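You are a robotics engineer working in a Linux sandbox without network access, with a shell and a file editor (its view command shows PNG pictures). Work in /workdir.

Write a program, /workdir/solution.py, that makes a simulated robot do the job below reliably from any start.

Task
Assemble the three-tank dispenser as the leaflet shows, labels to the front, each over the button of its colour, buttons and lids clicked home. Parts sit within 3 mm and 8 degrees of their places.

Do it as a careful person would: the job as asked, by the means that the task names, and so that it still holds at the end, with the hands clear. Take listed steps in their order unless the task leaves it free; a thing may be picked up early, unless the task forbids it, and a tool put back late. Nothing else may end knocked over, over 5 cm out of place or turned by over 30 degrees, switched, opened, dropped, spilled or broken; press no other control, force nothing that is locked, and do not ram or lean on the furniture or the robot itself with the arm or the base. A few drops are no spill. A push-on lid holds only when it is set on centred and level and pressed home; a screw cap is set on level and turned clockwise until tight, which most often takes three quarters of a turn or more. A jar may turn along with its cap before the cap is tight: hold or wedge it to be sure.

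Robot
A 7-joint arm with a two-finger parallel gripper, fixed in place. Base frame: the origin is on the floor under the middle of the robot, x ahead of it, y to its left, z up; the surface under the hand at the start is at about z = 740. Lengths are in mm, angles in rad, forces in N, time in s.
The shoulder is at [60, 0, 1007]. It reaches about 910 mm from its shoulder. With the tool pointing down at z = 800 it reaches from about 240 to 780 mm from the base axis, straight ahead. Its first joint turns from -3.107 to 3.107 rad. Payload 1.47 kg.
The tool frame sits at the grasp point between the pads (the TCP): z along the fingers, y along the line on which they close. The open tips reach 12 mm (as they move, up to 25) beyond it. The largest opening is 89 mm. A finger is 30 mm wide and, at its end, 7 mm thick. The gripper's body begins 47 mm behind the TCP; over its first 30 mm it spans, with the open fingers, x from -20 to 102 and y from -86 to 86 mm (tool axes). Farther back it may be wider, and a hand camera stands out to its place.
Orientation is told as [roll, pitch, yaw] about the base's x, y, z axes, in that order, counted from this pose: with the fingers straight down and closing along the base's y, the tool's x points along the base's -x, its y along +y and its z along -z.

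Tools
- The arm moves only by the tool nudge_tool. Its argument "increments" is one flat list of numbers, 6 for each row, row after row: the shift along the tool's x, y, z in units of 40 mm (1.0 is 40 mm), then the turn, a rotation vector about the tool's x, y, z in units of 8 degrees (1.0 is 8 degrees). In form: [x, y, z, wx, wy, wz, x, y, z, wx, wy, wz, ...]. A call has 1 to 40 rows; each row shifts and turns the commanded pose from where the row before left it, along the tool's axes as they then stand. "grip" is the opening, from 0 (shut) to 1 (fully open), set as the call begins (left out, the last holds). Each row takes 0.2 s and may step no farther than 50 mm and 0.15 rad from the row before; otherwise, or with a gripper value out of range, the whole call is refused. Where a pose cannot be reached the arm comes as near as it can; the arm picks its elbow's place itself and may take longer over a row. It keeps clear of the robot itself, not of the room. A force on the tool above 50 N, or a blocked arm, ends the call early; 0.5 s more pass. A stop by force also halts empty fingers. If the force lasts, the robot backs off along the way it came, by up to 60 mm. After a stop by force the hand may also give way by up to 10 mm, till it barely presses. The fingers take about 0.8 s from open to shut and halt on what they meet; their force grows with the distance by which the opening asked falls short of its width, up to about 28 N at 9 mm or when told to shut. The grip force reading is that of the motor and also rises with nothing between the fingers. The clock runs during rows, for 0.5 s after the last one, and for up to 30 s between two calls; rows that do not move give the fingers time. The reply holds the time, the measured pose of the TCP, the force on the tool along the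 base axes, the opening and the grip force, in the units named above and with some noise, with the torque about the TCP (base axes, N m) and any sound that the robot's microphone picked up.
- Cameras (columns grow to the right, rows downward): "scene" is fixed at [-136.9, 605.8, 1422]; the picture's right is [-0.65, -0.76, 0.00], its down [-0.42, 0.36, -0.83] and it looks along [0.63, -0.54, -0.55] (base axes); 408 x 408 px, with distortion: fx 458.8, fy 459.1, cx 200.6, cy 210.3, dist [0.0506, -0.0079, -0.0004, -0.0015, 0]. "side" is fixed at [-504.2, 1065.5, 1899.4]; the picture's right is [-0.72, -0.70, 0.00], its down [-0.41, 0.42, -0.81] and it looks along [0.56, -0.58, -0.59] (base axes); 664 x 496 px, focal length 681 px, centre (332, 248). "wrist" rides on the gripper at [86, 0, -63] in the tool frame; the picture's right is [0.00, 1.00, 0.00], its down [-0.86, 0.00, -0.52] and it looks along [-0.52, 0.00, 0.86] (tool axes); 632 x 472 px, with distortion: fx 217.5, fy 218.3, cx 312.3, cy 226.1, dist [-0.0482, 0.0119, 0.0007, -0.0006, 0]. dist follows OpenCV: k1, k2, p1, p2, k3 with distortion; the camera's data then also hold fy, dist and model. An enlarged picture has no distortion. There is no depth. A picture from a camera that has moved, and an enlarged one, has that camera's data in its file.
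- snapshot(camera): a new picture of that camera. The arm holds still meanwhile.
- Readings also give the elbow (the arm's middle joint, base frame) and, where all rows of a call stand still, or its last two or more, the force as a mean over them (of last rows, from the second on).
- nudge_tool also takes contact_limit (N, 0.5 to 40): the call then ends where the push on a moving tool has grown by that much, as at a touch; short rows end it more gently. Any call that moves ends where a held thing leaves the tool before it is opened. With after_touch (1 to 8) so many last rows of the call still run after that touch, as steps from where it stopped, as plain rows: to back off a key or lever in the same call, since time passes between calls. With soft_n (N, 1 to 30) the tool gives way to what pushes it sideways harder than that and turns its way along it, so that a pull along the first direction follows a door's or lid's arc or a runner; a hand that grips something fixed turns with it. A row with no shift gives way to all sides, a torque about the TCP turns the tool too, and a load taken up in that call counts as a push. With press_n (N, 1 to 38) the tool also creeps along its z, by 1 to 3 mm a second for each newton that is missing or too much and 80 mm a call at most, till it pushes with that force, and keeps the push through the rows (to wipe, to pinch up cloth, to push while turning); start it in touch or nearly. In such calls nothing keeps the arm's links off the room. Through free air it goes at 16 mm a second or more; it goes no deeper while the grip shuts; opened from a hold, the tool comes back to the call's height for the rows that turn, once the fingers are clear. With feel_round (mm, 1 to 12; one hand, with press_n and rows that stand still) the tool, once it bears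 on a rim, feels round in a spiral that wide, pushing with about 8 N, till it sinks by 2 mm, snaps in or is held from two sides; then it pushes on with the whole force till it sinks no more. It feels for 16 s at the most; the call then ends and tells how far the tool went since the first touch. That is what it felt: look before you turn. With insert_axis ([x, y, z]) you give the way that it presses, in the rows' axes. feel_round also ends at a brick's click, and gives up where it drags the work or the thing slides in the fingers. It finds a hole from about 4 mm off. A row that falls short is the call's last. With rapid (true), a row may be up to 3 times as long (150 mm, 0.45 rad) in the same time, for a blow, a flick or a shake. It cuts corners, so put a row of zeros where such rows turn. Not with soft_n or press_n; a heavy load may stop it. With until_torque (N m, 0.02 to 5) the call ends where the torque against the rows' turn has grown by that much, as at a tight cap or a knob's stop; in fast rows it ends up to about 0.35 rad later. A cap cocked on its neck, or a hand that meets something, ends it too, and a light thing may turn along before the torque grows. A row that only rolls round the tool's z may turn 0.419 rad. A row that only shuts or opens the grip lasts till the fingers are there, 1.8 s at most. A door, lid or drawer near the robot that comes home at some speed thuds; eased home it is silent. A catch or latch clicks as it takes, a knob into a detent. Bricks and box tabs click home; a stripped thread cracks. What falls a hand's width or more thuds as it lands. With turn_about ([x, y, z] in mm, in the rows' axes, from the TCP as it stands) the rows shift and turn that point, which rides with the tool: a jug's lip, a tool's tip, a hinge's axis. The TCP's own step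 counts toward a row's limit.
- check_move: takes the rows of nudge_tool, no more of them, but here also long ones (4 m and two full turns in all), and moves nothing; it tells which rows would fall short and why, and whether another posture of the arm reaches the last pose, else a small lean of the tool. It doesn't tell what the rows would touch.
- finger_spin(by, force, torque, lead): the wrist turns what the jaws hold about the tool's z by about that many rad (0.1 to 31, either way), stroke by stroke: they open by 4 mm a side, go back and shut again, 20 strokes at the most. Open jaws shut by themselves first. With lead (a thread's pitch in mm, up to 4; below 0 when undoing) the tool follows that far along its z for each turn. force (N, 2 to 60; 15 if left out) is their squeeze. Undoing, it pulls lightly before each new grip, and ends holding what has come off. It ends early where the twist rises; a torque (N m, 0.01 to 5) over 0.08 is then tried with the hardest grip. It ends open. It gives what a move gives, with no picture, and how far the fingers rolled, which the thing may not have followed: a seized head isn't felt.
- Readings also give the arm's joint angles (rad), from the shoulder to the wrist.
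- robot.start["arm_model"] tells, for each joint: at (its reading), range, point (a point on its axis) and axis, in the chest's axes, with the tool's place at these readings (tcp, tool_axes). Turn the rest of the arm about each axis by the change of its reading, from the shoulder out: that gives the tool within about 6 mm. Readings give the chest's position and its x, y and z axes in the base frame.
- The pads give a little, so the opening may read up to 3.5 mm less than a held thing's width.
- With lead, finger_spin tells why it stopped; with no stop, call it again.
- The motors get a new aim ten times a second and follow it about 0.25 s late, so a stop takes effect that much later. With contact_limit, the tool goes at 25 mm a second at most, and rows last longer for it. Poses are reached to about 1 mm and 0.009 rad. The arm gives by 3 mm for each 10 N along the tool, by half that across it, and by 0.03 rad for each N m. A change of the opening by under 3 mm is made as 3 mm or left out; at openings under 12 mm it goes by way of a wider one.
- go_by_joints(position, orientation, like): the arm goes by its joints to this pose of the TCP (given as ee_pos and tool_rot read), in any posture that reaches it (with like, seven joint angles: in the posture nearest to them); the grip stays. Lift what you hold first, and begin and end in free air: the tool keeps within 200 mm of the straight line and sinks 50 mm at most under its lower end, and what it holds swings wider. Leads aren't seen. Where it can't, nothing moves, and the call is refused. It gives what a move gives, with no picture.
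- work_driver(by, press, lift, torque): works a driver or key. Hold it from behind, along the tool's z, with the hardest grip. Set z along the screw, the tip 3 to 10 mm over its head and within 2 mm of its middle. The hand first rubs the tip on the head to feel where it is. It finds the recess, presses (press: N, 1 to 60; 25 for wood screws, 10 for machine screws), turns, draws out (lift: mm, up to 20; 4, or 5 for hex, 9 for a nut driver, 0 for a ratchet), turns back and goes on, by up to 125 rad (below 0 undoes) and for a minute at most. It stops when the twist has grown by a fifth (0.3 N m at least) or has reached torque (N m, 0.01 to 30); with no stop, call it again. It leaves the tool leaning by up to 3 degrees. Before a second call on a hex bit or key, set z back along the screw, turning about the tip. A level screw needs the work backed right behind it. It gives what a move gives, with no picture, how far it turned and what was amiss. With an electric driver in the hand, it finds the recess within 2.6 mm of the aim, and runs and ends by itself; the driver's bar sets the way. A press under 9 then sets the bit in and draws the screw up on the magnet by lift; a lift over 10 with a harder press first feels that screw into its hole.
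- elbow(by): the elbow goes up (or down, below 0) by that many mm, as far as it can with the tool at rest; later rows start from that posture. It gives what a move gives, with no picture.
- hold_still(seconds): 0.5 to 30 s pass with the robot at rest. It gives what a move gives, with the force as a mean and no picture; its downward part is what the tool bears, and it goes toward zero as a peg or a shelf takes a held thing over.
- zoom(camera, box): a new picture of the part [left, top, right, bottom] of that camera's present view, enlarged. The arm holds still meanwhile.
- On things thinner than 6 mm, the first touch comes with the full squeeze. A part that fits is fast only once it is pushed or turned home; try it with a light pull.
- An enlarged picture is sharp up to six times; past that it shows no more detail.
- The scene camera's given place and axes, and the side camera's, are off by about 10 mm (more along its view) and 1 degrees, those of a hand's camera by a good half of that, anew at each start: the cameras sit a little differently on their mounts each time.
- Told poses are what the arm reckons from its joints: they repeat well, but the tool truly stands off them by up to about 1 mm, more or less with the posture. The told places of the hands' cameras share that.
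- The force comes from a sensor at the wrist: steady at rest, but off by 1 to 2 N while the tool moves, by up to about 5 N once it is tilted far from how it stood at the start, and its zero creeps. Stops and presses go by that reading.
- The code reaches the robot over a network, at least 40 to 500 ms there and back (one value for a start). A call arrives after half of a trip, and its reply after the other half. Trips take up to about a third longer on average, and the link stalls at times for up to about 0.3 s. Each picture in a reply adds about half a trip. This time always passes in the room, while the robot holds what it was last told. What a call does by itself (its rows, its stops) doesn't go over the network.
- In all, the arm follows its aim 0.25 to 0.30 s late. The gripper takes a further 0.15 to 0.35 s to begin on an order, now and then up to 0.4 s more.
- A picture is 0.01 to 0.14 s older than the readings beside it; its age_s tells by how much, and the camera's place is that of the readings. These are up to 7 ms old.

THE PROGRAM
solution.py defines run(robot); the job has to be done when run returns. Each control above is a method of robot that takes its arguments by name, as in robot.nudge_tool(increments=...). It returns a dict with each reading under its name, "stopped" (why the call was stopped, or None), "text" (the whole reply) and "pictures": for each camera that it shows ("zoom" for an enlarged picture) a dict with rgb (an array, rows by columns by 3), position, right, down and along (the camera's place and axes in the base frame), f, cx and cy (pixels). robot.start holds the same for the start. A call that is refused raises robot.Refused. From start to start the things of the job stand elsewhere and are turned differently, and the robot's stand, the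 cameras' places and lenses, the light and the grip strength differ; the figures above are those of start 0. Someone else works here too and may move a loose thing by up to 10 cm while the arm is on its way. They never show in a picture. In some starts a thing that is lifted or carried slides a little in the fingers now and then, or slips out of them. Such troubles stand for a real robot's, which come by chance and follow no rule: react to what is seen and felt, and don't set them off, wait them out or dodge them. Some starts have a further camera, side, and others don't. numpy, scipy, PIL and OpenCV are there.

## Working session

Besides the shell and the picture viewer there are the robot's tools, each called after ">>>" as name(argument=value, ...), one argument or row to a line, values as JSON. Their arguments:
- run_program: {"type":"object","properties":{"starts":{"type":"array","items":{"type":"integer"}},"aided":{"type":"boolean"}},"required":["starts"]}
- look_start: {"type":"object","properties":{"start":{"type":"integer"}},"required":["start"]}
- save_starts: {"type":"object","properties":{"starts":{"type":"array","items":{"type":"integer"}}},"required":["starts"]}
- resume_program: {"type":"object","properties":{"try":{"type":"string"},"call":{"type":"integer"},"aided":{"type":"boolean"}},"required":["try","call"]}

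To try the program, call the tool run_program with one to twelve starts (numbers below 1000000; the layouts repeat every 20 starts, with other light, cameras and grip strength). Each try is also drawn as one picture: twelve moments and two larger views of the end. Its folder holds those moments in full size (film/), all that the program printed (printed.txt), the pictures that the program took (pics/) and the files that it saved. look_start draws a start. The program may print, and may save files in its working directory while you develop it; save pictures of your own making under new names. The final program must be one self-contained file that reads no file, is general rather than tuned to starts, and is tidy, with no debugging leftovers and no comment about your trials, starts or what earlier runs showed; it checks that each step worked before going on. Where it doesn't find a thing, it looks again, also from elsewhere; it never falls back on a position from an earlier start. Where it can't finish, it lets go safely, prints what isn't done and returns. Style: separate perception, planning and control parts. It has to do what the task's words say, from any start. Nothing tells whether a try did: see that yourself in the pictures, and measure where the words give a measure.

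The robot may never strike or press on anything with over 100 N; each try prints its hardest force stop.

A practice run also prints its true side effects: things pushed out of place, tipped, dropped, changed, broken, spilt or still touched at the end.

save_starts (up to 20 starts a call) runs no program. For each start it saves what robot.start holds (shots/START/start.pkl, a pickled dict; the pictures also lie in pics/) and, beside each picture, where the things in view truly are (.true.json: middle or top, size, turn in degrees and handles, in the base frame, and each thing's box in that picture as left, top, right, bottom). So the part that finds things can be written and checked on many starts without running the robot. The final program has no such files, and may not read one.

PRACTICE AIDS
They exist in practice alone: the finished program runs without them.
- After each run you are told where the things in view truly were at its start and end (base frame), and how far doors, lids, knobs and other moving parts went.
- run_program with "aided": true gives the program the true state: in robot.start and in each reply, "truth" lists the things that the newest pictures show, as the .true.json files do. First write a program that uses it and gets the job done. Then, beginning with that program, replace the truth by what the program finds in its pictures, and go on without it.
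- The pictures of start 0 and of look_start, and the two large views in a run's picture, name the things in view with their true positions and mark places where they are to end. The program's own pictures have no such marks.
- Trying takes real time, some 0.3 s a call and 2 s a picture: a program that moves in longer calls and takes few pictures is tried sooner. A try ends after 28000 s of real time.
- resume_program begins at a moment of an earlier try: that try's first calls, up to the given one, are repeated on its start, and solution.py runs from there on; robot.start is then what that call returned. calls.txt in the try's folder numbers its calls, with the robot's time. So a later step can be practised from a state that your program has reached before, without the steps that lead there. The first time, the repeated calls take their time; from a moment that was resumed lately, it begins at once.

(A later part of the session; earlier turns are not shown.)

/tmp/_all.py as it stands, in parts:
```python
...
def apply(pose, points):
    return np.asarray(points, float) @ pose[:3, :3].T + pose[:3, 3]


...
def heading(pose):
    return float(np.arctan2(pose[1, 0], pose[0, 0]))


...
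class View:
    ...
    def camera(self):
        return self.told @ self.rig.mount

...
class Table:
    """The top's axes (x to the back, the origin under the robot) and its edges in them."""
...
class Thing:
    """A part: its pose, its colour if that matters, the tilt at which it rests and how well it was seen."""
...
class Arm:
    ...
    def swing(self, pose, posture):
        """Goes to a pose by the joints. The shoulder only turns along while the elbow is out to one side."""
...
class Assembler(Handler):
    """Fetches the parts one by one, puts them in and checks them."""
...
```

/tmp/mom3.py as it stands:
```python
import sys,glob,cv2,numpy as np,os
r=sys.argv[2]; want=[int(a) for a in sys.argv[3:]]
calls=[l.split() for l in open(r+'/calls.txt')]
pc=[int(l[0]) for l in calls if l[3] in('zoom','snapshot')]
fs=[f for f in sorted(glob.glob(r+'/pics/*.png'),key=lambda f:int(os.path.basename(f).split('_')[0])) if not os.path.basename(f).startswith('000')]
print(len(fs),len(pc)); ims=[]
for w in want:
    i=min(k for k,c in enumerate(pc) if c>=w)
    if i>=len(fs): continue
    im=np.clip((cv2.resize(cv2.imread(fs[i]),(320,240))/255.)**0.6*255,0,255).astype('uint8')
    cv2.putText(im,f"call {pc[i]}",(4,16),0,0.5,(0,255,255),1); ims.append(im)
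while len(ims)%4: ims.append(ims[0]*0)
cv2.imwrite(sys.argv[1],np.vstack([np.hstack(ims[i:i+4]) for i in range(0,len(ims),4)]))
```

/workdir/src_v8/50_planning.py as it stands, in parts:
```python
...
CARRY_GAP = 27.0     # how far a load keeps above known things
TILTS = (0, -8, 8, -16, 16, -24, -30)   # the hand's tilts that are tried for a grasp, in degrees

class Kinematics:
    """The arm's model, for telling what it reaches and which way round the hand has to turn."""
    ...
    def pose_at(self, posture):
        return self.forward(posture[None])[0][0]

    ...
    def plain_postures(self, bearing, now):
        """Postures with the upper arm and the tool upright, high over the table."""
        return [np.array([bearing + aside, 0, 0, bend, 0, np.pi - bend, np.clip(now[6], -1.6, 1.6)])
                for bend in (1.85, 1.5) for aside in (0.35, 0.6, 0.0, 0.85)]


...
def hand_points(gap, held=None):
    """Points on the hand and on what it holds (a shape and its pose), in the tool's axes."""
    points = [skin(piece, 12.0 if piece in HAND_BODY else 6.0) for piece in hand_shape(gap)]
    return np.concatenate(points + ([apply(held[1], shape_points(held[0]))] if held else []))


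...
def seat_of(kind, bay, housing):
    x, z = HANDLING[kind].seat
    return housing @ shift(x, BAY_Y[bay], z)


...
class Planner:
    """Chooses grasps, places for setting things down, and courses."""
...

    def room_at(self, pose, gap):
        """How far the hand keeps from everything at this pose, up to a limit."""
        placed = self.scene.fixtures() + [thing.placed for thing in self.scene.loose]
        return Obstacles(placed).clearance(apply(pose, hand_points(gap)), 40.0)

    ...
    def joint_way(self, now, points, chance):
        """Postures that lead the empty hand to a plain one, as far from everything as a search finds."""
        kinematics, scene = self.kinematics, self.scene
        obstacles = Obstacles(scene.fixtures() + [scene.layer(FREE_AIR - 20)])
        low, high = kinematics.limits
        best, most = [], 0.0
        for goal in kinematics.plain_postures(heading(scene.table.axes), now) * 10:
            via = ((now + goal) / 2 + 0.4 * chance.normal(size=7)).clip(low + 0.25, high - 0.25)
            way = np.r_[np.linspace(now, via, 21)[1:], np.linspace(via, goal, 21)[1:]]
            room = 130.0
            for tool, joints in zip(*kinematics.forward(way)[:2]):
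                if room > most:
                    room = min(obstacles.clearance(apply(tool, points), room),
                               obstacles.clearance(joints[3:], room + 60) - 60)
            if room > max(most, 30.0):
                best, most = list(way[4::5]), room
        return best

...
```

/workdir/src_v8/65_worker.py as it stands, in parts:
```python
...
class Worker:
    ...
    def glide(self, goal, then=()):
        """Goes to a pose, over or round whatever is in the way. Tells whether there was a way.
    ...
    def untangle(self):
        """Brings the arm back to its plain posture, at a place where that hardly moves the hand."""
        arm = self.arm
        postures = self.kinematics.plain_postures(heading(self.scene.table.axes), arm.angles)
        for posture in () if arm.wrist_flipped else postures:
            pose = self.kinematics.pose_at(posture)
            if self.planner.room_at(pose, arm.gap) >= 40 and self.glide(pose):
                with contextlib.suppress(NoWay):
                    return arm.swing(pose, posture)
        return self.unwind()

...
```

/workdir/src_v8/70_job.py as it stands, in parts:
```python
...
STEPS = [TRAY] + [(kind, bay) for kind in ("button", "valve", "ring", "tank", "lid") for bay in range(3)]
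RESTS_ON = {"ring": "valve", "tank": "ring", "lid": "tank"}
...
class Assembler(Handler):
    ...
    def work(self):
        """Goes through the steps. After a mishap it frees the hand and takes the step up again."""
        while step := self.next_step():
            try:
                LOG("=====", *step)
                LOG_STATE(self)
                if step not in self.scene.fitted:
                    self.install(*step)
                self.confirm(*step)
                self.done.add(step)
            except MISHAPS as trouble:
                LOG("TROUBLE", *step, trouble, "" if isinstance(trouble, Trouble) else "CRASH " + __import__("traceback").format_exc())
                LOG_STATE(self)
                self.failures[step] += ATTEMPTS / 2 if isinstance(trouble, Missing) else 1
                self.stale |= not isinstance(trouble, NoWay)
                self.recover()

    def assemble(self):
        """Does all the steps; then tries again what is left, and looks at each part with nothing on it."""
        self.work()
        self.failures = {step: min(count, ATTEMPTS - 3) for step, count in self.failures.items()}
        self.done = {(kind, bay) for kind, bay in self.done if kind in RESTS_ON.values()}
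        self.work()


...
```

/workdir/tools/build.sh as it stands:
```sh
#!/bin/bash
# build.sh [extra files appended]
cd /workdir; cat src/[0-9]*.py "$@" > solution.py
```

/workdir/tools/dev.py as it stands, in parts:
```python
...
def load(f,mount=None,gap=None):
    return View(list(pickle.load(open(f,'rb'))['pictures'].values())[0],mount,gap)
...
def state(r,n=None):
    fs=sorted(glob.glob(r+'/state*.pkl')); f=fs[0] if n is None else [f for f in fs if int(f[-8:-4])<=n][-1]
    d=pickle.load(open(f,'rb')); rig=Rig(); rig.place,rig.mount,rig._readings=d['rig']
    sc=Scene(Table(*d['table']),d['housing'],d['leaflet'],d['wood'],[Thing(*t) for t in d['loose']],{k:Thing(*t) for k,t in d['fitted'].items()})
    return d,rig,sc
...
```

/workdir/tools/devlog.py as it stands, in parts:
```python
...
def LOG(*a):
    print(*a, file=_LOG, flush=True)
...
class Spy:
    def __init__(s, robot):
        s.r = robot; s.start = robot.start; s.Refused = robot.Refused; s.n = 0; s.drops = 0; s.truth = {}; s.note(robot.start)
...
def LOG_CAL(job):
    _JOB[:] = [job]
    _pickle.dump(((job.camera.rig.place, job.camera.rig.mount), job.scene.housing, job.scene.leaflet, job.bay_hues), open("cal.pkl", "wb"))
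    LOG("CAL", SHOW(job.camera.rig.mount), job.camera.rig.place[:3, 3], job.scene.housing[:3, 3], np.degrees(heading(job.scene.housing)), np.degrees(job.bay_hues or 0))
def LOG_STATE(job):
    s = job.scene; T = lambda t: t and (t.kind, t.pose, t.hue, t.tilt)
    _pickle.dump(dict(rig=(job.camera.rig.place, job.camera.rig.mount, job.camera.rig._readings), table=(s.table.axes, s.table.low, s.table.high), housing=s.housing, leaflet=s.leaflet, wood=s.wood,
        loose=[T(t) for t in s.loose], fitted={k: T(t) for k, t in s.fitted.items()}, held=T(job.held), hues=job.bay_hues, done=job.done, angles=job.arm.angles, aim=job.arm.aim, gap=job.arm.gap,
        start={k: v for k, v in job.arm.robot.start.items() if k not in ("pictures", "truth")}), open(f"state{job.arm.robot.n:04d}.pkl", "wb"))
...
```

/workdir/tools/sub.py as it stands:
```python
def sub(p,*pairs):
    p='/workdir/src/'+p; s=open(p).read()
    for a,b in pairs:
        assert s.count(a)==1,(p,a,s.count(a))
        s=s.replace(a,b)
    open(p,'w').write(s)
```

```bash
cd /workdir; python3 - <<'E'
exec(open('tools/sub.py').read())
sub('50_planning.py',
('''        """Postures with the upper arm and the tool upright, high over the table."""
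        return [np.array([bearing + aside, 0, 0, bend, 0, np.pi - bend, np.clip(now[6], -1.6, 1.6)])
                for bend in (1.85, 1.5) for aside in (0.35, 0.6, 0.0, 0.85)]
''','''        """Postures with the upper arm and the tool upright, so high that a swing clears the dispenser."""
        return [np.array([bearing + aside, 0, 0, 1.5, 0, np.pi - 1.5, np.clip(now[6], -1.6, 1.6)])
                for aside in (0.35, 0.6, 0.0, 0.85)]
'''),
('''    def room_at(self, pose, gap):''','''    def room_at(self, pose, gap, limit=40.0):'''),
('''apply(pose, hand_points(gap)), 40.0)''','''apply(pose, hand_points(gap)), limit)'''),
('''heading(scene.table.axes), now) * 10:''','''heading(scene.table.axes), now) * 20:'''))
sub('65_worker.py',
('''        """Brings the arm back to its plain posture, at a place where that hardly moves the hand."""''',
 '''        """Brings the arm back to its plain posture, at a place where the hand has room to swing."""'''),
('''            if self.planner.room_at(pose, arm.gap) >= 40 and self.glide(pose):''',
 '''            if self.planner.room_at(pose, arm.gap, SWING_ROOM) >= SWING_ROOM and self.glide(pose):'''))
sub('50_planning.py',
('''TILTS = (0''','''SWING_ROOM = 80.0    # how far the hand keeps from everything when the arm changes its posture
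TILTS = (0'''))
sub('70_job.py',
('''                self.stale |= not isinstance(trouble, NoWay)
''','''                self.stale |= not isinstance(trouble, NoWay)
                if self.failures[step] >= 2 and step not in self.scene.fitted:
                    self.done.discard((RESTS_ON.get(step[0]), step[1]))   # the fault may lie in the part below
'''),
('''        self.done = {(kind, bay) for kind, bay in self.done if kind in RESTS_ON.values()}
''','''        self.done = {(RESTS_ON[kind], bay) for kind, bay in self.done if kind in RESTS_ON}
'''))
E
cat > /tmp/room.py <<'E'
exec(open('tools/dev.py').read())
seen={}
for r in sorted(glob.glob('runs/02[2-9]*')+glob.glob('runs/03*')):
    if not glob.glob(r+'/state*.pkl'): continue
    seen[int(r.split('start')[1])%20]=r
for k in sorted(seen):
    d,rig,sc=state(seen[k]); K=Kinematics(d['start']); P=Planner(K,sc)
    sc.fitted={k:Thing(k[0],seat_of(*k,sc.housing)) for k in STEPS}
    R=np.array([[P.room_at(K.pose_at(p),88.8,200.) for p in K.plain_postures(heading(sc.table.axes),[0]*6+[j])] for j in (-1.6,-1,0,1,1.6)])
    print(k,R.min(0).round(),R.max(0).round(),'choices',(R>=80).sum(1))
E
python3 /tmp/room.py
```

```text
0 [141. 191. 114. 123.] [171. 196. 145. 169.] choices [4 4 4 4 4]
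1 [177. 191. 165. 128.] [182. 194. 177. 174.] choices [4 4 4 4 4]
2 [ 41.  95.  14. 125.] [ 71. 132.  45. 170.] choices [2 2 2 2 2]
3 [140. 191. 114. 177.] [170. 191. 145. 200.] choices [4 4 4 4 4]
4 [177. 191. 165. 177.] [177. 191. 177. 200.] choices [4 4 4 4 4]
5 [140. 191. 113. 125.] [170. 195. 145. 171.] choices [4 4 4 4 4]
6 [ 89. 143.  62. 176.] [119. 180.  93. 200.] choices [4 4 3 4 4]
7 [159. 191. 132. 122.] [180. 200. 163. 168.] choices [4 4 4 4 4]
8 [ 92. 146.  65. 128.] [122. 184.  97. 174.] choices [4 4 3 4 4]
9 [177. 191. 177. 177.] [191. 191. 177. 200.] choices [4 4 4 4 4]
10 [140. 164. 113.  76.] [170. 200. 145. 121.] choices [4 3 4 4 4]
11 [ 41.  94.  14. 169.] [ 70. 132.  45. 200.] choices [2 2 2 2 2]
12 [191. 116. 165.  28.] [191. 172. 177.  73.] choices [3 3 3 3 3]
13 [188. 164. 162.  75.] [191. 200. 177. 121.] choices [4 3 4 4 4]
14 [177. 191. 162. 176.] [177. 191. 177. 200.] choices [4 4 4 4 4]
15 [191. 168. 177.  80.] [191. 200. 177. 125.] choices [4 3 4 4 4]
16 [ 92. 146.  65.  76.] [122. 178.  97. 121.] choices [4 3 3 4 4]
17 [159. 191. 133. 133.] [177. 200. 164. 178.] choices [4 4 4 4 4]
18 [140. 165. 114.  76.] [170. 200. 145. 122.] choices [4 3 4 4 4]
19 [110. 164.  83. 186.] [140. 191. 115. 200.] choices [4 4 4 4 4]
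```

```bash
cd /workdir; cat > tools/mk66.py <<'E'
import sys,glob
f=sorted(glob.glob('runs/055_start66/state*.pkl'))[0]
open('/tmp/res.py','w').write(f'''
_STATE = _pickle.loads({open(f,'rb').read()!r})
def run(robot):
    import traceback
    d = _STATE; spy = Spy(robot); shot = robot.snapshot(camera="wrist"); now = spy.hold_still(seconds=0.5)
    LOG("ELBOW", now["elbow"])
    spy.start = {{**d["start"], **now, "pictures": shot["pictures"]}}
    for k in ("arm_model", "chest position", "chest axes"): spy.start[k] = d["start"][k]
    job = Assembler.__new__(Assembler)
    global find_table
    ft = find_table; find_table = lambda *a: Table(*d["table"])
    job.__init__(spy); find_table = ft
    rig, s = job.camera.rig, job.scene
    rig.place, rig.mount, rig._readings = d["rig"]
    s.housing, s.leaflet, s.wood = d["housing"], d["leaflet"], d["wood"]
    job.done = set(STEPS[:11]); s.fitted = {{k: Thing(k[0], seat_of(*k, s.housing)) for k in job.done}}
    s.loose = [Thing(*t) for t in d["loose"] if t[0] == "lid" or (t[0] == "tank" and t[1][1, 3] > 400)]
    job.bay_hues, job.stale = d["hues"], True
    LOG_CAL(job); LOG_STATE(job)
    try: {sys.argv[1]}
    except Exception: LOG("CRASH", traceback.format_exc())
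    LOG_STATE(job); print(len(job.done), "done"); LOG("END")
''')
E
python3 tools/mk66.py "job.lost['tank'] = 1; job.lost['lid'] = 1; job.survey()"; tools/build.sh tools/devlog.py /tmp/res.py
```

```text
(no output)
```

>>> resume_program(
  try="053_start66",
  call=588,
  aided=true,
)

```text
start 66: the program ran to its end; ended at 1137 s after 64 calls; force stops 1, the hardest at 94 N; side effects: none; picture: runs/056_start66/film.png
truly, at the start (base frame, mm): drip tray middle [398.0, 239.0, 752.0], turned -93.0 degrees; valve middle [586.0, -33.0, 770.0], turned 86.0 degrees; seal ring middle [527.0, 283.0, 744.0], turned 166.0 degrees; green label tank middle [627.0, 348.0, 785.0], turned -61.0 degrees; valve middle [521.0, -356.0, 770.0], turned -84.0 degrees; seal ring middle [647.0, 80.0, 744.0], turned -80.0 degrees; yellow label tank middle [622.0, 184.0, 785.0], turned -93.0 degrees; valve middle [344.0, -486.0, 770.0], turned -148.0 degrees; seal ring middle [326.0, 17.0, 744.0], turned -147.0 degrees; pink label tank middle [619.0, 441.0, 785.0], turned -172.0 degrees; green push button middle [334.0, -270.0, 753.0], turned -121.0 degrees; tank lid middle [505.0, -223.0, 752.0], turned -131.0 degrees; yellow push button middle [290.0, -373.0, 753.0], turned -95.0 degrees; tank lid middle [438.0, -314.0, 752.0], turned -91.0 degrees; pink push button middle [330.0, -67.0, 753.0], turned -95.0 degrees; tank lid middle [454.0, -382.0, 752.0], turned -93.0 degrees
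truly, at the end (base frame, mm): drip tray middle [466.0, -4.0, 757.0], turned -90.0 degrees; valve middle [500.0, -85.0, 838.0], turned 85.0 degrees; seal ring middle [501.0, 75.0, 854.0], turned 165.0 degrees; green label tank middle [501.0, 75.0, 903.0], turned -90.0 degrees; valve middle [501.0, 75.0, 838.0], turned -10.0 degrees; seal ring middle [500.0, -86.0, 854.0], turned -37.0 degrees; yellow label tank middle [652.0, -99.0, 788.0], turned -157.0 degrees; valve middle [500.0, -4.0, 838.0], turned -101.0 degrees; seal ring middle [500.0, -5.0, 854.0], turned -134.0 degrees; pink label tank middle [619.0, 441.0, 785.0], turned -172.0 degrees; green push button middle [460.0, 75.0, 824.0], turned -90.0 degrees; tank lid middle [505.0, -223.0, 752.0], turned -131.0 degrees; yellow push button middle [460.0, -5.0, 824.0], turned -90.0 degrees; tank lid middle [438.0, -314.0, 752.0], turned -91.0 degrees; pink push button middle [460.0, -85.0, 824.0], turned -90.0 degrees; tank lid middle [454.0, -382.0, 752.0], turned -93.0 degrees
11 done
```

```bash
cd /workdir; grep -v zoom runs/056_start66/log.txt | cut -c1-250 | head -40; grep -c "force" runs/056_start66/log.txt; cat > solution.py <<'E'
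def run(robot):
    print({k: v for k, v in robot.start.items() if k not in ("pictures", "truth", "arm_model")})
    print(robot.start.get("truth"))
    o = robot.snapshot(camera="wrist"); print(o.get("truth"))
    o = robot.snapshot(camera="scene"); print(o.get("truth"))
E
```

```text
#1 hold_ secon=0.5 -> 996.8 [397.7, -69.8, 977.7] [-0.1, -9.9, 39.9] F [-0.09, -0.01, 0.37] M [0.02, -0.01, 0.01] gap 9.9 0.1 J [1.45, 1.18, -2.2, 2.42, 1.01, 1.68, 1.33]  stops so far:1, the hardest at 94 N
ELBOW [134.1, 252.2, 1147.9]
CAL [-4.    7.58 -1.97  0.13  0.38 -0.15] [ 87.1    0.05 -63.4 ] [500.25  -5.69 740.  ] -0.10390731408146578 [ 99.01  23.84 -55.19]
#3 nudge incre=[-232.3, -47.0, -154.9, -7.3, 9.8, -83.0, 14] -> 1000.7 [497.7, 156.1, 1156.0] [0.0, -0.3, 123.5] F [0.0, 0.1, 0.4] M [0.02, -0.02, 0.01] gap 9.9 0.1 J [1.51, 0.78, -1.95, 1.43, 0.78, 1.94, 0.75]  stops so far:1, the hardest at 94 N
#4 go_by posit=[497.53, 156.74, 1154.78] orien=[0.0, 0.0, 2.15] like=[0.34, 0.0, 0.0, 1.5, 0.0, 1.64, 1.33] -> 1004.0 [497.3, 156.5, 1155.0] [0.1, 0.2, 123.3] F [0.0, 0.0, 1.2] M [0.0, -0.02, 0.0] gap 9.9 0.1 J [0.52, 0.0, -0.18, 1.5, -0.0, 1.64, 1.3
#6 nudge incre=[222.1, 602.5, 92.4, 14.9, 31.0, -53.6, 29] -> 1011.0 [342.5, -476.5, 1095.4] [-0.1, 30.9, 179.6] F [0.4, -0.2, 0.1] M [0.06, 0.03, 0.04] gap 9.9 0.1 J [0.67, -0.73, -1.44, 1.72, -0.35, 1.15, -0.79]  stops so far:1, the hardest at 94 N
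#10 nudge incre=[368.2, -438.5, 21.1, 17.2, -31.0, -62.0, 29] -> 1018.8 [497.2, 156.6, 1155.0] [-0.1, 0.3, -115.0] F [0.0, -0.1, 0.6] M [0.05, -0.02, 0.01] gap 9.9 0.1 J [1.15, -0.0, -0.8, 1.5, 0.0, 1.64, -0.79]  stops so far:1, the hardest at 94 N
#11 elbow by=-30 -> 1020.8 [497.5, 157.1, 1155.3] [0.0, 0.0, -115.1] F [-0.4, -0.1, 0.7] M [0.05, -0.07, 0.01] gap 9.9 0.0 J [2.13, -0.44, -1.38, 1.48, -0.44, 1.74, -0.45]  stops so far:1, the hardest at 94 N
#12 go_by posit=[497.49, 156.81, 1154.78] orien=[0.0, -0.0, -2.01] like=[0.34, 0.0, 0.0, 1.5, 0.0, 1.64, -0.79] -> 1023.8 [497.4, 156.6, 1155.1] [0.1, 0.1, -115.3] F [0.1, 0.0, 0.6] M [0.04, -0.02, 0.0] gap 9.9 0.1 J [0.52, -0.0, -0.18, 1.5, 0.0, 1.6
#14 nudge incre=[-314.9, 236.0, -4.8, -17.2, 31.0, 62.0, 21] -> 1029.8 [344.0, -261.4, 1095.7] [0.0, 31.0, 179.6] F [0.1, -0.5, -0.2] M [0.09, -0.03, 0.04] gap 9.9 0.0 J [-0.13, -0.78, -0.61, 2.38, -0.1, 1.0, -0.65]  stops so far:1, the hardest at 94
#18 nudge incre=[69.7, -205.0, 41.9, -0.0, -0.0, -0.0, 11] -> 1034.0 [427.0, -55.3, 1095.6] [0.1, 31.0, 179.7] F [-0.1, -0.5, -0.3] M [0.09, -0.07, 0.05] gap 9.9 0.1 J [-0.06, -0.79, -0.11, 2.53, -0.0, 0.86, -0.14]  stops so far:1, the hardest at 94 
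#22 nudge incre=[-37.9, -246.4, -22.8, 0.0, 0.0, 0.0, 13] -> 1039.0 [384.2, 190.8, 1096.1] [0.2, 31.1, 179.7] F [0.1, -0.7, -0.3] M [0.12, -0.04, 0.05] gap 9.9 0.1 J [0.08, -0.8, 0.46, 2.45, 0.09, 0.94, 0.46]  stops so far:1, the hardest at 94 N
#26 nudge incre=[-31.8, -196.2, -19.1, 0.0, 0.0, 0.0, 10] -> 1043.0 [347.9, 386.9, 1096.0] [0.2, 31.0, 179.7] F [0.3, -0.5, 0.0] M [0.1, 0.0, 0.04] gap 9.9 0.0 J [-0.15, -0.5, 1.05, 2.03, 0.0, 1.03, 0.93]  stops so far:1, the hardest at 94 N
#30 nudge incre=[183.2, 178.9, -11.1, -8.8, -31.0, 31.6, 14] -> 1047.7 [498.0, 156.3, 1154.0] [0.0, -0.1, 146.6] F [-0.1, -0.1, 0.5] M [0.05, -0.03, 0.0] gap 9.9 0.0 J [-0.41, 0.0, 0.75, 1.5, 0.0, 1.64, 0.93]  stops so far:1, the hardest at 94 N
#31 elbow by=-30 -> 1049.7 [498.4, 157.1, 1155.1] [-0.1, 0.0, 146.6] F [-0.2, -0.2, 0.5] M [0.06, -0.05, 0.0] gap 9.9 0.2 J [-1.0, 0.47, 1.77, 1.47, -0.47, 1.75, 1.29]  stops so far:1, the hardest at 94 N
#32 go_by posit=[497.53, 156.76, 1154.78] orien=[0.0, 0.0, 2.56] like=[0.34, 0.0, 0.0, 1.5, 0.0, 1.64, 0.93] -> 1052.7 [498.0, 156.9, 1154.9] [0.0, 0.1, 146.5] F [0.1, -0.1, 0.6] M [0.04, -0.01, 0.01] gap 9.9 0.1 J [0.13, 0.0, 0.21, 1.5, -0.0, 1.64, 
#34 nudge incre=[31.5, -73.5, 69.6, 8.8, 31.0, -31.6, 9] -> 1055.6 [559.5, 213.9, 1095.9] [0.0, 30.8, 179.7] F [0.0, -0.5, -0.1] M [0.1, -0.05, 0.04] gap 9.9 0.0 J [0.2, -0.14, 0.26, 2.01, -0.28, 0.8, 0.62]  stops so far:1, the hardest at 94 N
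#38 nudge incre=[-0.0, 190.0, 0.0, 0.0, 0.0, -0.0, 10] -> 1059.9 [559.1, 23.3, 1096.1] [-0.1, 30.8, 179.7] F [0.2, -0.5, -0.2] M [0.1, -0.01, 0.04] gap 9.9 0.2 J [0.12, -0.32, -0.06, 2.2, -0.08, 0.72, 0.11]  stops so far:1, the hardest at 94 N
#42 nudge incre=[-0.0, 160.0, 0.0, 0.0, 0.0, 0.0, 9] -> 1063.7 [557.4, -137.0, 1096.2] [-0.1, 30.8, 179.6] F [0.1, -0.2, -0.1] M [0.06, -0.02, 0.02] gap 9.9 0.0 J [0.08, -0.27, -0.36, 2.13, 0.08, 0.74, -0.33]  stops so far:1, the hardest at 94 N
#46 nudge incre=[28.8, -173.0, 96.5, 25.0, -41.0, -134.9, 23] -> 1082.1 [397.7, 59.1, 977.6] [0.1, -10.2, -40.2] F [0.3, -0.5, 0.1] M [0.1, 0.02, 0.01] gap 9.9 0.1 J [0.54, -0.55, -0.24, 2.52, -0.31, 1.08, -1.98]  stops so far:1, the hardest at 94 N
#49 nudge incre=[22.9, -79.3, 14.3, -10.3, -10.0, -38.6, 8] -> 1085.4 [344.3, -5.8, 956.8] [0.0, -20.1, -0.1] F [0.4, -0.2, -0.1] M [0.07, 0.03, 0.01] gap 9.9 0.0 J [0.48, -1.11, -0.47, 2.9, -0.58, 1.0, -2.71]  stops so far:1, the hardest at 94 N
#52 nudge incre=[-113.9, 0.0, -41.4, -0.0, 40.0, 0.0, 9] -> 1089.3 [476.4, -6.6, 1004.6] [0.1, 20.0, -0.1] F [0.2, 0.1, 0.5] M [0.01, -0.03, 0.02] gap 9.9 0.0 J [1.97, -0.28, -1.85, 1.78, -0.21, 1.63, -2.96]  stops so far:1, the hardest at 94 N
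#55 nudge incre=[-57.9, -2.2, 86.7, -33.5, -26.0, 272.9, 40] -> 1098.8 [407.4, -62.7, 911.6] [-0.1, -5.9, 82.6] F [0.1, 0.1, 0.6] M [0.0, -0.01, 0.02] gap 9.9 0.1 J [1.45, 1.1, -1.98, 2.44, 1.03, 1.54, 0.65]  stops so far:1, the hardest at 94 N
#56 nudge incre=[3.0, 5.7, -67.7, 5.9, -4.0, 42.2, 7] -> 1101.0 [397.0, -71.0, 978.0] [0.1, -10.0, 39.7] F [0.2, 0.0, 0.5] M [0.04, 0.01, 0.01] gap 9.9 0.0 J [1.41, 1.22, -2.2, 2.41, 1.04, 1.73, 1.31]  stops so far:1, the hardest at 94 N
  on ledges []
SURVEY [('tank', 0, 619.0, 440.0, 0.73), ('lid', 0, 455.0, -382.0, 0.85), ('lid', 0, 505.0, -223.0, 0.82), ('lid', 0, 438.0, -314.0, 0.77)]
  hole 0 []
  hole 180 [0.03, 0.26, 0.01, 0.13, 0.27]
#59 nudge incre=[-231.9, -49.1, -154.4, -7.4, 10.0, -84.4, 14] -> 1126.1 [497.2, 156.1, 1155.0] [0.2, 0.0, 124.7] F [0.3, -0.1, 0.2] M [0.05, 0.02, 0.01] gap 9.9 0.1 J [1.49, 0.83, -1.98, 1.43, 0.82, 1.97, 0.7]  stops so far:1, the hardest at 94 N
#60 go_by posit=[497.53, 156.74, 1154.78] orien=[0.0, 0.0, 2.18] like=[0.34, 0.0, 0.0, 1.5, 0.0, 1.64, 1.31] -> 1129.3 [497.6, 156.6, 1154.8] [0.0, 0.0, 124.7] F [0.0, -0.5, 0.3] M [0.1, -0.02, 0.01] gap 9.9 0.0 J [0.5, 0.0, -0.16, 1.5, 0.0, 1.64, 1.
#62 nudge incre=[160.7, -116.5, 220.0, -20.6, -12.0, -196.4, 30] -> 1136.5 [566.9, 481.0, 910.1] [-0.3, -11.8, -37.4] F [0.3, -0.6, 0.3] M [0.11, 0.02, 0.02] gap 9.9 0.1 J [0.7, 0.95, 0.28, 0.81, -0.44, 1.41, -1.54]  stops so far:1, the hardest at 94
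  hole 0 []
  hole 180 [0.04, 0.22, 0.01, 0.13, 0.28, 0.16]
  tank 0 -1.0084709942314363
END
0
```

>>> resume_program(
  try="053_start66",
  call=528,
  aided=true,
)

```text
start 66: the program ran to its end; ended at 891 s after 2 calls; force stops 1, the hardest at 94 N; side effects: none; picture: runs/057_start66/film.png
truly, at the start (base frame, mm): drip tray middle [398.0, 239.0, 752.0], turned -93.0 degrees; valve middle [586.0, -33.0, 770.0], turned 86.0 degrees; seal ring middle [527.0, 283.0, 744.0], turned 166.0 degrees; green label tank middle [627.0, 348.0, 785.0], turned -61.0 degrees; valve middle [521.0, -356.0, 770.0], turned -84.0 degrees; seal ring middle [647.0, 80.0, 744.0], turned -80.0 degrees; yellow label tank middle [622.0, 184.0, 785.0], turned -93.0 degrees; valve middle [344.0, -486.0, 770.0], turned -148.0 degrees; seal ring middle [326.0, 17.0, 744.0], turned -147.0 degrees; pink label tank middle [619.0, 441.0, 785.0], turned -172.0 degrees; green push button middle [334.0, -270.0, 753.0], turned -121.0 degrees; tank lid middle [505.0, -223.0, 752.0], turned -131.0 degrees; yellow push button middle [290.0, -373.0, 753.0], turned -95.0 degrees; tank lid middle [438.0, -314.0, 752.0], turned -91.0 degrees; pink push button middle [330.0, -67.0, 753.0], turned -95.0 degrees; tank lid middle [454.0, -382.0, 752.0], turned -93.0 degrees
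truly, at the end (base frame, mm): drip tray middle [466.0, -4.0, 757.0], turned -90.0 degrees; valve middle [500.0, -85.0, 838.0], turned 85.0 degrees; seal ring middle [501.0, 75.0, 854.0], turned 165.0 degrees; green label tank middle [501.0, 75.0, 903.0], turned -90.0 degrees; valve middle [501.0, 75.0, 838.0], turned -10.0 degrees; seal ring middle [500.0, -86.0, 854.0], turned -37.0 degrees; yellow label tank middle [652.0, -99.0, 788.0], turned -157.0 degrees; valve middle [500.0, -4.0, 838.0], turned -101.0 degrees; seal ring middle [500.0, -5.0, 854.0], turned -134.0 degrees; pink label tank middle [619.0, 441.0, 785.0], turned -172.0 degrees; green push button middle [460.0, 75.0, 824.0], turned -90.0 degrees; tank lid middle [505.0, -223.0, 752.0], turned -131.0 degrees; yellow push button middle [460.0, -5.0, 824.0], turned -90.0 degrees; tank lid middle [438.0, -314.0, 752.0], turned -91.0 degrees; pink push button middle [460.0, -85.0, 824.0], turned -90.0 degrees; tank lid middle [454.0, -382.0, 752.0], turned -93.0 degrees
0, -85.0, 824.0], 'size': [26.0, 26.0, 32.0], 'yaw': -90.0, 'tilt': 90, 'foot_top_z': [811.0, 837.0]}, {'name': 'tank lid', 'centre': [454.0, -382.0, 752.0], 'size': [51.0, 51.0, 25.0], 'yaw': -93.0, 'tilt': 0, 'foot_top_z': [740.0, 765.0]}]
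[{'name': 'drip tray', 'centre': [466.0, -4.0, 757.0], 'size': [200.0, 120.0, 24.0], 'yaw': -90.0, 'tilt': 0, 'foot_top_z': [745.0, 769.0]}, {'name': 'valve', 'centre': [500.0, -85.0, 838.0], 'size': [36.0, 36.0, 60.0], 'yaw': 85.0, 'tilt': 0, 'foot_top_z': [808.0, 868.0]}, {'name': 'seal ring', 'centre': [501.0, 75.0, 854.0], 'size': [32.0, 32.0, 8.0], 'yaw': 165.0, 'tilt': 0, 'foot_top_z': [850.0, 858.0]}, {'name': 'green label tank', 'centre': [501.0, 75.0, 903.0], 'size': [50.0, 50.0, 90.0], 'yaw': -90.0, 'tilt': 0, 'foot_top_z': [858.0, 948.0]}, {'name': 'valve', 'centre': [501.0, 75.0, 838.0], 'size': [36.0, 36.0, 60.0], 'yaw': -10.0, 'tilt': 0, 'foot_top_z': [808.0, 868.0]}, {'name': 'seal ring', 'centre': [500.0, -86.0, 854.0], 'size': [32.0, 32.0, 8.0], 'yaw': -37.0, 'tilt': 0, 'foot_top_z': [850.0, 858.0]}, {'name': 'yellow label tank', 'centre': [652.0, -99.0, 788.0], 'size': [50.0, 50.0, 90.0], 'yaw': -157.0, 'tilt': 180, 'foot_top_z': [743.0, 833.0]}, {'name': 'valve', 'centre': [500.0, -4.0, 838.0], 'size': [36.0, 36.0, 60.0], 'yaw': -101.0, 'tilt': 0, 'foot_top_z': [808.0, 868.0]}, {'name': 'seal ring', 'centre': [500.0, -5.0, 854.0], 'size': [32.0, 32.0, 8.0], 'yaw': -134.0, 'tilt': 0, 'foot_top_z': [850.0, 858.0]}, {'name': 'pink label tank', 'centre': [619.0, 441.0, 785.0], 'size': [50.0, 50.0, 90.0], 'yaw': -172.0, 'tilt': 0, 'foot_top_z': [740.0, 830.0]}, {'name': 'green push button', 'centre': [460.0, 75.0, 824.0], 'size': [26.0, 26.0, 32.0], 'yaw': -90.0, 'tilt': 90, 'foot_top_z': [811.0, 837.0]}, {'name': 'tank lid', 'centre': [505.0, -223.0, 752.0], 'size': [51.0, 51.0, 25.0], 'yaw': -131.0, 'tilt': 0, 'foot_top_z': [740.0, 765.0]}, {'name': 'yellow push button', 'centre': [460.0, -5.0, 824.0], 'size': [26.0, 26.0, 32.0], 'yaw': -90.0, 'tilt': 90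, 'foot_top_z': [811.0, 837.0]}, {'name': 'tank lid', 'centre': [438.0, -314.0, 752.0], 'size': [51.0, 51.0, 25.0], 'yaw': -91.0, 'tilt': 0, 'foot_top_z': [740.0, 765.0]}, {'name': 'pink push button', 'centre': [460.0, -85.0, 824.0], 'size': [26.0, 26.0, 32.0], 'yaw': -90.0, 'tilt': 90, 'foot_top_z': [811.0, 837.0]}, {'name': 'tank lid', 'centre': [454.0, -382.0, 752.0], 'size': [51.0, 51.0, 25.0], 'yaw': -93.0, 'tilt': 0, 'foot_top_z': [740.0, 765.0]}]
```

```bash
cd /workdir; cp /tmp/final_v3.py solution.py; head -1 runs/057_start66/printed.txt | cut -c1-2500; ls runs/057_start66/pics runs/057_start66/film; python3 /tmp/mom3.py view/m66d.png runs/053_start66 514 519 521 524 526 533; python3 - <<'E'
import glob,json,os,numpy as np
r='/workdir/runs/053_start66'
calls=[l.split() for l in open(r+'/calls.txt')]
pc=[int(l[0]) for l in calls if l[3] in('zoom','snapshot')]
fs=[f for f in sorted(glob.glob(r+'/pics/*.json'),key=lambda f:int(os.path.basename(f).split('_')[0])) if not os.path.basename(f).startswith('000')]
for c,f in zip(pc,fs):
    if 505<c<535: print(c,json.load(open(f)))
E
```

```text
{'stopped': 'stopped in row 22: the held thing left the tool; the commanded pose is now the measured one', 'text': "t: 890.1\nee_pos: [551.3, 4.5, 1002.6]\ntool_rot: [0.002, 0.0, -0.043]\nforce: [0.1, -0.4, 0.3]\nmoment: [0.09, 0.0, 0.02]\nfinger_gap: 12.3\ngrip_force: 1.3\njoint angles: [-0.66, 0.065, 0.688, 1.88, -0.042, 1.213, -3.058]\nelbow: [127.2, -10.0, 1297.1]\njoints allow a turn about the tool's z of: [6.109, 0.0]\nchest position: [0.1, -0.1, 1007.1]\nchest axes: [[1.0, 0.0, 0.0], [0.0, 1.0, 0.0], [0.0, 0.0, 1.0]]\nheard: thud\nstops so far: 1, the hardest at 94 N\nstopped in row 22: the held thing left the tool; the commanded pose is now the measured one", 't': 890.1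, 'ee_pos': [551.3, 4.5, 1002.6], 'tool_rot': [0.002, 0.0, -0.043], 'force': [0.1, -0.4, 0.3], 'moment': [0.09, 0.0, 0.02], 'finger_gap': 12.3, 'grip_force': 1.3, 'joint angles': [-0.66, 0.065, 0.688, 1.88, -0.042, 1.213, -3.058], 'elbow': [127.2, -10.0, 1297.1], "joints allow a turn about the tool's z of": [6.109, 0.0], 'chest position': [0.1, -0.1, 1007.1], 'chest axes': [[1.0, 0.0, 0.0], [0.0, 1.0, 0.0], [0.0, 0.0, 1.0]], 'heard': 'thud', 'stops so far': '1, the hardest at 94 N', 'stopped in row 22': 'the held thing left the tool; the commanded pose is now the measured one'}
runs/057_start66/film:
00_0s.png
01_38s.png
02_64s.png
03_109s.png
04_169s.png
05_211s.png
06_305s.png
07_381s.png
08_528s.png
09_731s.png
10_817s.png
11_891s.png

runs/057_start66/pics:
581_wrist.json
581_wrist.png
582_scene.json
582_scene.png
1017 1017
514 {'position': [379.5, 73.9, 1050.4], 'right': [0.0001, 1.0, 0.0003], 'down': [0.7768, -0.0003, 0.6298], 'along': [0.6298, 0.0001, -0.7768], 'f': 646.7, 'cx': 302.5, 'cy': 230.7, 'age_s': 0.023}
519 {'position': [536.8, 186.5, 938.8], 'right': [0.0417, 0.9991, -0.0014], 'down': [0.8552, -0.035, 0.517], 'along': [0.5166, -0.0227, -0.856], 'f': 217.5, 'cx': 312.3, 'cy': 226.1, 'fy': 218.3, 'dist': [-0.0482, 0.0119, 0.0007, -0.0006, 0], 'model': 'radial', 'age_s': 0.025}
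521 {'position': [537.2, 186.6, 936.6], 'right': [0.042, 0.9991, -0.0011], 'down': [0.8551, -0.0353, 0.5171], 'along': [0.5167, -0.0227, -0.8559], 'f': 708.8, 'cx': 294.8, 'cy': 248.4, 'age_s': 0.051}
524 {'position': [536.0, 187.5, 891.0], 'right': [0.0419, 0.9991, -0.0013], 'down': [0.8554, -0.0353, 0.5168], 'along': [0.5164, -0.0227, -0.856], 'f': 562.5, 'cx': 297.2, 'cy': 140.4, 'age_s': 0.05}
526 {'position': [536.4, 187.8, 891.3], 'right': [0.0469, 0.9989, -0.0003], 'down': [0.8549, -0.0399, 0.5172], 'along': [0.5165, -0.0245, -0.8559], 'f': 543.4, 'cx': 297.9, 'cy': 143.6, 'age_s': 0.053}
533 {'position': [390.3, 389.3, 1195.2], 'right': [0.0039, -1.0, 0.0027], 'down': [-1.0, -0.0039, 0.0019], 'along': [-0.0019, -0.0028, -1.0], 'f': 415.1, 'cx': 612.7, 'cy': 337.9, 'age_s': 0.036}
534 {'position': [390.3, 389.2, 1195.2], 'right': [0.0042, -1.0, 0.0027], 'down': [-1.0, -0.0042, 0.002], 'along': [-0.002, -0.0027, -1.0], 'f': 413.2, 'cx': 4.2, 'cy': 337.4, 'age_s': 0.055}
```

View /workdir/runs/057_start66/film.png

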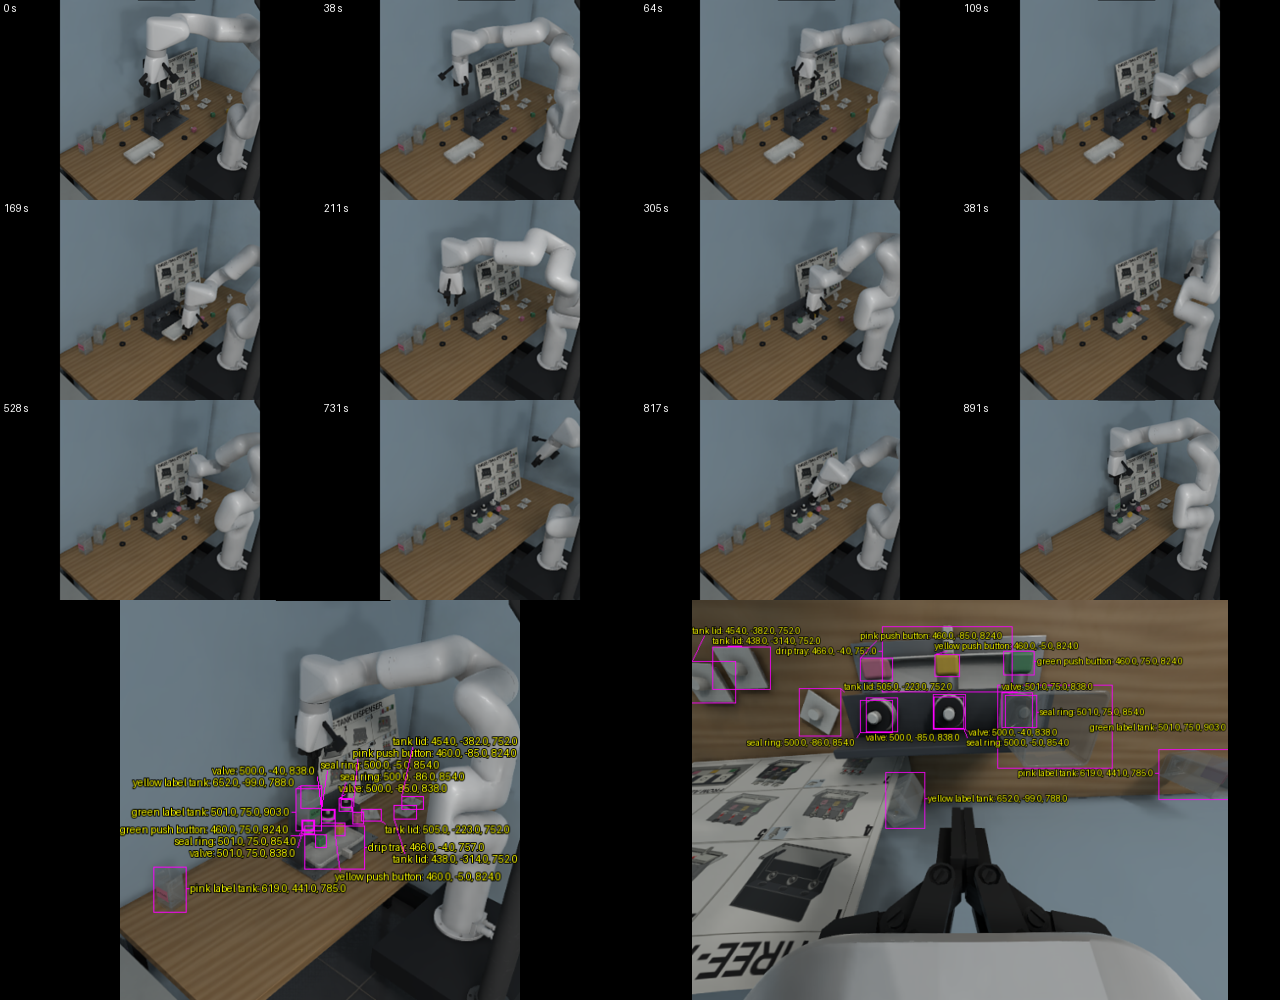

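```bash
cd /workdir; python3 - <<'E'
c=[l.split() for l in open('runs/053_start66/calls.txt')]
t=[float(x[1]) for x in c]; k=[x[3][0] for x in c]
import re
line='[1] '
for i in range(1,530):
    if k[i]=='s': line+=f'\n[{c[i][0]} {t[i]:.0f}s] '
    line+=f'{k[i]}{t[i]-t[i-1]:.1f} ' if k[i] in 'nge' else k[i]+' '
print(re.sub(r'(c n[\d.]+ z z )+','<OVER> ',line))
E
```

```text
[1] <OVER> c n3.8 g1.6 <OVER> c n6.0 g1.7 <OVER> c n3.8 z c n6.2 z c n3.5 z c n2.2 z c n4.8 z n7.2 c n5.2 n1.2 
[59 104s] s n3.6 z n1.2 n2.6 z n1.8 z c n8.8 n3.2 z n1.2 n4.1 n1.4 n2.1 n1.5 c n8.7 n3.2 n1.2 
[80 153s] s n3.7 z n1.2 n2.6 z n1.8 z c n5.2 z n1.4 n1.2 n4.6 n1.7 n1.5 n1.0 n1.6 n1.4 n1.0 n1.7 n1.4 n1.1 n2.3 n1.6 n1.4 n1.4 n1.4 n1.4 c n2.0 z c n3.2 e1.1 c n2.2 e2.0 g2.9 c n5.0 n1.6 n1.2 
[123 222s] s n3.5 z n1.3 n2.6 z n1.9 z c n6.8 z n1.3 n1.2 n1.1 n1.0 n1.9 n1.4 n1.4 n1.4 n1.3 n1.4 n1.5 n1.4 n1.4 n1.4 n1.4 n1.4 n1.4 n1.4 n1.4 n1.4 n1.4 c n1.8 z c n8.9 n3.5 n1.2 n1.2 
[163 287s] s n3.6 z n1.2 n2.6 z n1.8 z c n7.4 z n1.3 n1.2 n1.1 n2.6 n1.3 n1.4 n1.4 n1.4 n1.4 n1.4 n1.4 n1.4 n1.4 c n1.8 z c n2.6 n1.4 n1.1 
[194 333s] s n3.7 z n1.2 n2.7 z n1.9 z c n3.6 z n1.4 n1.2 n1.1 n1.0 n1.0 n1.0 n2.6 n1.4 n1.4 n1.4 n1.4 n1.5 n1.3 n1.5 c n2.0 z n2.6 c n8.8 n1.2 
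[226 383s] s n1.9 z n1.2 n2.6 z n1.9 z c n6.5 n1.2 n1.4 n1.4 <OVER> c n3.6 e2.0 g2.9 <OVER> c n6.2 z c n6.8 n1.4 n1.2 
[282 481s] s n2.1 z n1.2 n2.6 z n1.6 z c n8.8 n2.0 z n1.3 n1.2 n1.4 n4.2 n1.4 n1.4 n1.4 n1.4 c n1.8 z c n8.8 n2.8 n1.4 n1.2 
[310 534s] s n2.0 z n1.2 n2.6 z n1.8 z c n5.1 z n1.3 n1.2 n1.3 n1.0 n1.2 n0.9 n4.1 n1.4 n1.4 n1.5 c n1.8 z c n2.2 n1.4 n1.2 
[338 573s] s n2.0 z n1.1 n2.6 z n1.6 z c n5.0 z n1.3 n1.2 n1.4 n1.0 n1.0 n4.0 n1.5 n1.4 n1.4 n1.4 c n1.6 z c n4.3 e1.6 g2.9 c n8.2 n1.6 n1.3 
[370 627s] s n3.9 z n1.3 n2.6 z n1.6 z c n5.4 z n1.3 n1.2 n1.2 n1.5 n3.5 n1.4 c n1.8 z c n9.4 n2.0 n1.1 n1.2 
[395 672s] s n3.7 z n1.2 n2.7 z n2.4 z c n5.2 z n1.4 n1.2 n1.2 n1.5 n3.8 n1.4 n1.2 n1.4 c n1.8 z c n4.2 e1.5 g2.9 <OVER> c n6.6 g2.9 <OVER> c n5.4 z c n4.0 n1.6 n1.2 
[463 788s] s n3.7 z n1.3 n2.5 n1.0 z n2.4 z c n6.0 z n1.4 n1.2 n1.2 n1.0 n1.5 n4.0 n1.4 c n2.0 z c n3.4 e2.0 g2.9 c n4.0 n1.4 n1.2 
[493 838s] s n1.1 z n1.3 n2.6 z n2.2 z c n7.2 z n1.4 n1.2 n1.6 n2.6 n1.4 n1.4 n1.4 n1.4 c n1.7 z c n3.0 n1.2 n1.2 
[519 876s] s n1.1 z n1.3 n2.5 z n2.4 z c n5.2 n1.2 n1.6 
```

```bash
cd /workdir; cat > solution.py <<'E'
def run(robot):
    o = robot.snapshot(camera="wrist")
    print([t for t in o.get("truth") if "ring" in t["name"] or "valve" in t["name"]])
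    print(robot.start["text"])
E
```

```text
(no output)
```

>>> resume_program(
  try="053_start66",
  call=411,
  aided=true,
)

```text
start 66: the program ran to its end; ended at 700 s after 1 calls; force stops 1, the hardest at 94 N; side effects: triple seal2 is still touched; picture: runs/058_start66/film.png
truly, at the start (base frame, mm): drip tray middle [398.0, 239.0, 752.0], turned -93.0 degrees; valve middle [586.0, -33.0, 770.0], turned 86.0 degrees; seal ring middle [527.0, 283.0, 744.0], turned 166.0 degrees; green label tank middle [627.0, 348.0, 785.0], turned -61.0 degrees; valve middle [521.0, -356.0, 770.0], turned -84.0 degrees; seal ring middle [647.0, 80.0, 744.0], turned -80.0 degrees; yellow label tank middle [622.0, 184.0, 785.0], turned -93.0 degrees; valve middle [344.0, -486.0, 770.0], turned -148.0 degrees; seal ring middle [326.0, 17.0, 744.0], turned -147.0 degrees; pink label tank middle [619.0, 441.0, 785.0], turned -172.0 degrees; green push button middle [334.0, -270.0, 753.0], turned -121.0 degrees; tank lid middle [505.0, -223.0, 752.0], turned -131.0 degrees; yellow push button middle [290.0, -373.0, 753.0], turned -95.0 degrees; tank lid middle [438.0, -314.0, 752.0], turned -91.0 degrees; pink push button middle [330.0, -67.0, 753.0], turned -95.0 degrees; tank lid middle [454.0, -382.0, 752.0], turned -93.0 degrees
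truly, at the end (base frame, mm): drip tray middle [466.0, -4.0, 757.0], turned -90.0 degrees; valve middle [500.0, -85.0, 838.0], turned 85.0 degrees; seal ring middle [500.0, 75.0, 854.0], turned 165.0 degrees; green label tank middle [627.0, 348.0, 785.0], turned -61.0 degrees; valve middle [500.0, 75.0, 838.0], turned -10.0 degrees; seal ring middle [647.0, 80.0, 744.0], turned -80.0 degrees; yellow label tank middle [622.0, 184.0, 785.0], turned -93.0 degrees; valve middle [500.0, -4.0, 838.0], turned -101.0 degrees; seal ring middle [500.0, -4.0, 854.0], turned -134.0 degrees; pink label tank middle [619.0, 441.0, 785.0], turned -172.0 degrees; green push button middle [460.0, 75.0, 824.0], turned -90.0 degrees; tank lid middle [505.0, -223.0, 752.0], turned -131.0 degrees; yellow push button middle [460.0, -5.0, 824.0], turned -90.0 degrees; tank lid middle [438.0, -314.0, 752.0], turned -91.0 degrees; pink push button middle [460.0, -85.0, 824.0], turned -90.0 degrees; tank lid middle [454.0, -382.0, 752.0], turned -93.0 degrees
[{'name': 'valve', 'centre': [500.0, -85.0, 838.0], 'size': [36.0, 36.0, 60.0], 'yaw': 85.0, 'tilt': 0, 'foot_top_z': [808.0, 868.0]}, {'name': 'seal ring', 'centre': [500.0, 75.0, 854.0], 'size': [32.0, 32.0, 8.0], 'yaw': 165.0, 'tilt': 0, 'foot_top_z': [850.0, 858.0]}, {'name': 'valve', 'centre': [500.0, 75.0, 838.0], 'size': [36.0, 36.0, 60.0], 'yaw': -10.0, 'tilt': 0, 'foot_top_z': [808.0, 868.0]}, {'name': 'seal ring', 'centre': [647.0, 80.0, 744.0], 'size': [32.0, 32.0, 8.0], 'yaw': -80.0, 'tilt': 0, 'foot_top_z': [740.0, 748.0]}, {'name': 'valve', 'centre': [500.0, -4.0, 838.0], 'size': [36.0, 36.0, 60.0], 'yaw': -101.0, 'tilt': 1, 'foot_top_z': [808.0, 868.0]}, {'name': 'seal ring', 'centre': [500.0, -4.0, 854.0], 'size': [32.0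, 32.0, 8.0], 'yaw': -134.0, 'tilt': 1, 'foot_top_z': [850.0, 858.0]}]
t: 699.6
ee_pos: [501.2, -8.1, 882.4]
tool_rot: [-0.005, 0.001, -0.019]
force: [0.4, -0.9, 3.4]
mean force: [0.42, -0.84, 3.31]
moment: [0.06, -0.07, 0.0]
finger_gap: 24.9
grip_force: 0.1
joint angles: [-1.679, -0.396, 1.597, 2.255, 0.492, 0.939, 2.775]
elbow: [125.3, 107.9, 1276.9]
joints allow a turn about the tool's z of: [0.698, -6.109]
chest position: [0.1, -0.1, 1007.1]
chest axes: [[1.0, 0.0, 0.0], [0.0, 1.0, 0.0], [0.0, 0.0, 1.0]]
stops so far: 1, the hardest at 94 N
```

```bash
cd /workdir; awk 'NR>=220 && NR<=240' runs/053_start66/calls.txt | awk '{printf "%s %s %s; ",$1,$2,substr($4,1,5)}'; cat > solution.py <<'E'
def run(robot):
    o = robot.snapshot(camera="wrist")
    print([t for t in o.get("truth") if "valve" in t["name"]])
    robot.snapshot(camera="scene")
    print(robot.start["text"])
E
```

```text
220 369.2 nudge; 221 369.4 zoom; 222 372.0 nudge; 223 372.3 check; 224 381.1 nudge; 225 382.3 nudge; 226 382.6 snaps; 227 384.5 nudge; 228 384.8 zoom; 229 386.0 nudge; 230 388.6 nudge; 231 388.9 zoom; 232 390.8 nudge; 233 391.1 zoom; 234 392.1 check; 235 398.6 nudge; 236 399.8 nudge; 237 401.2 nudge; 238 402.6 nudge; 239 402.9 check; 240 408.3 nudge; 
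```

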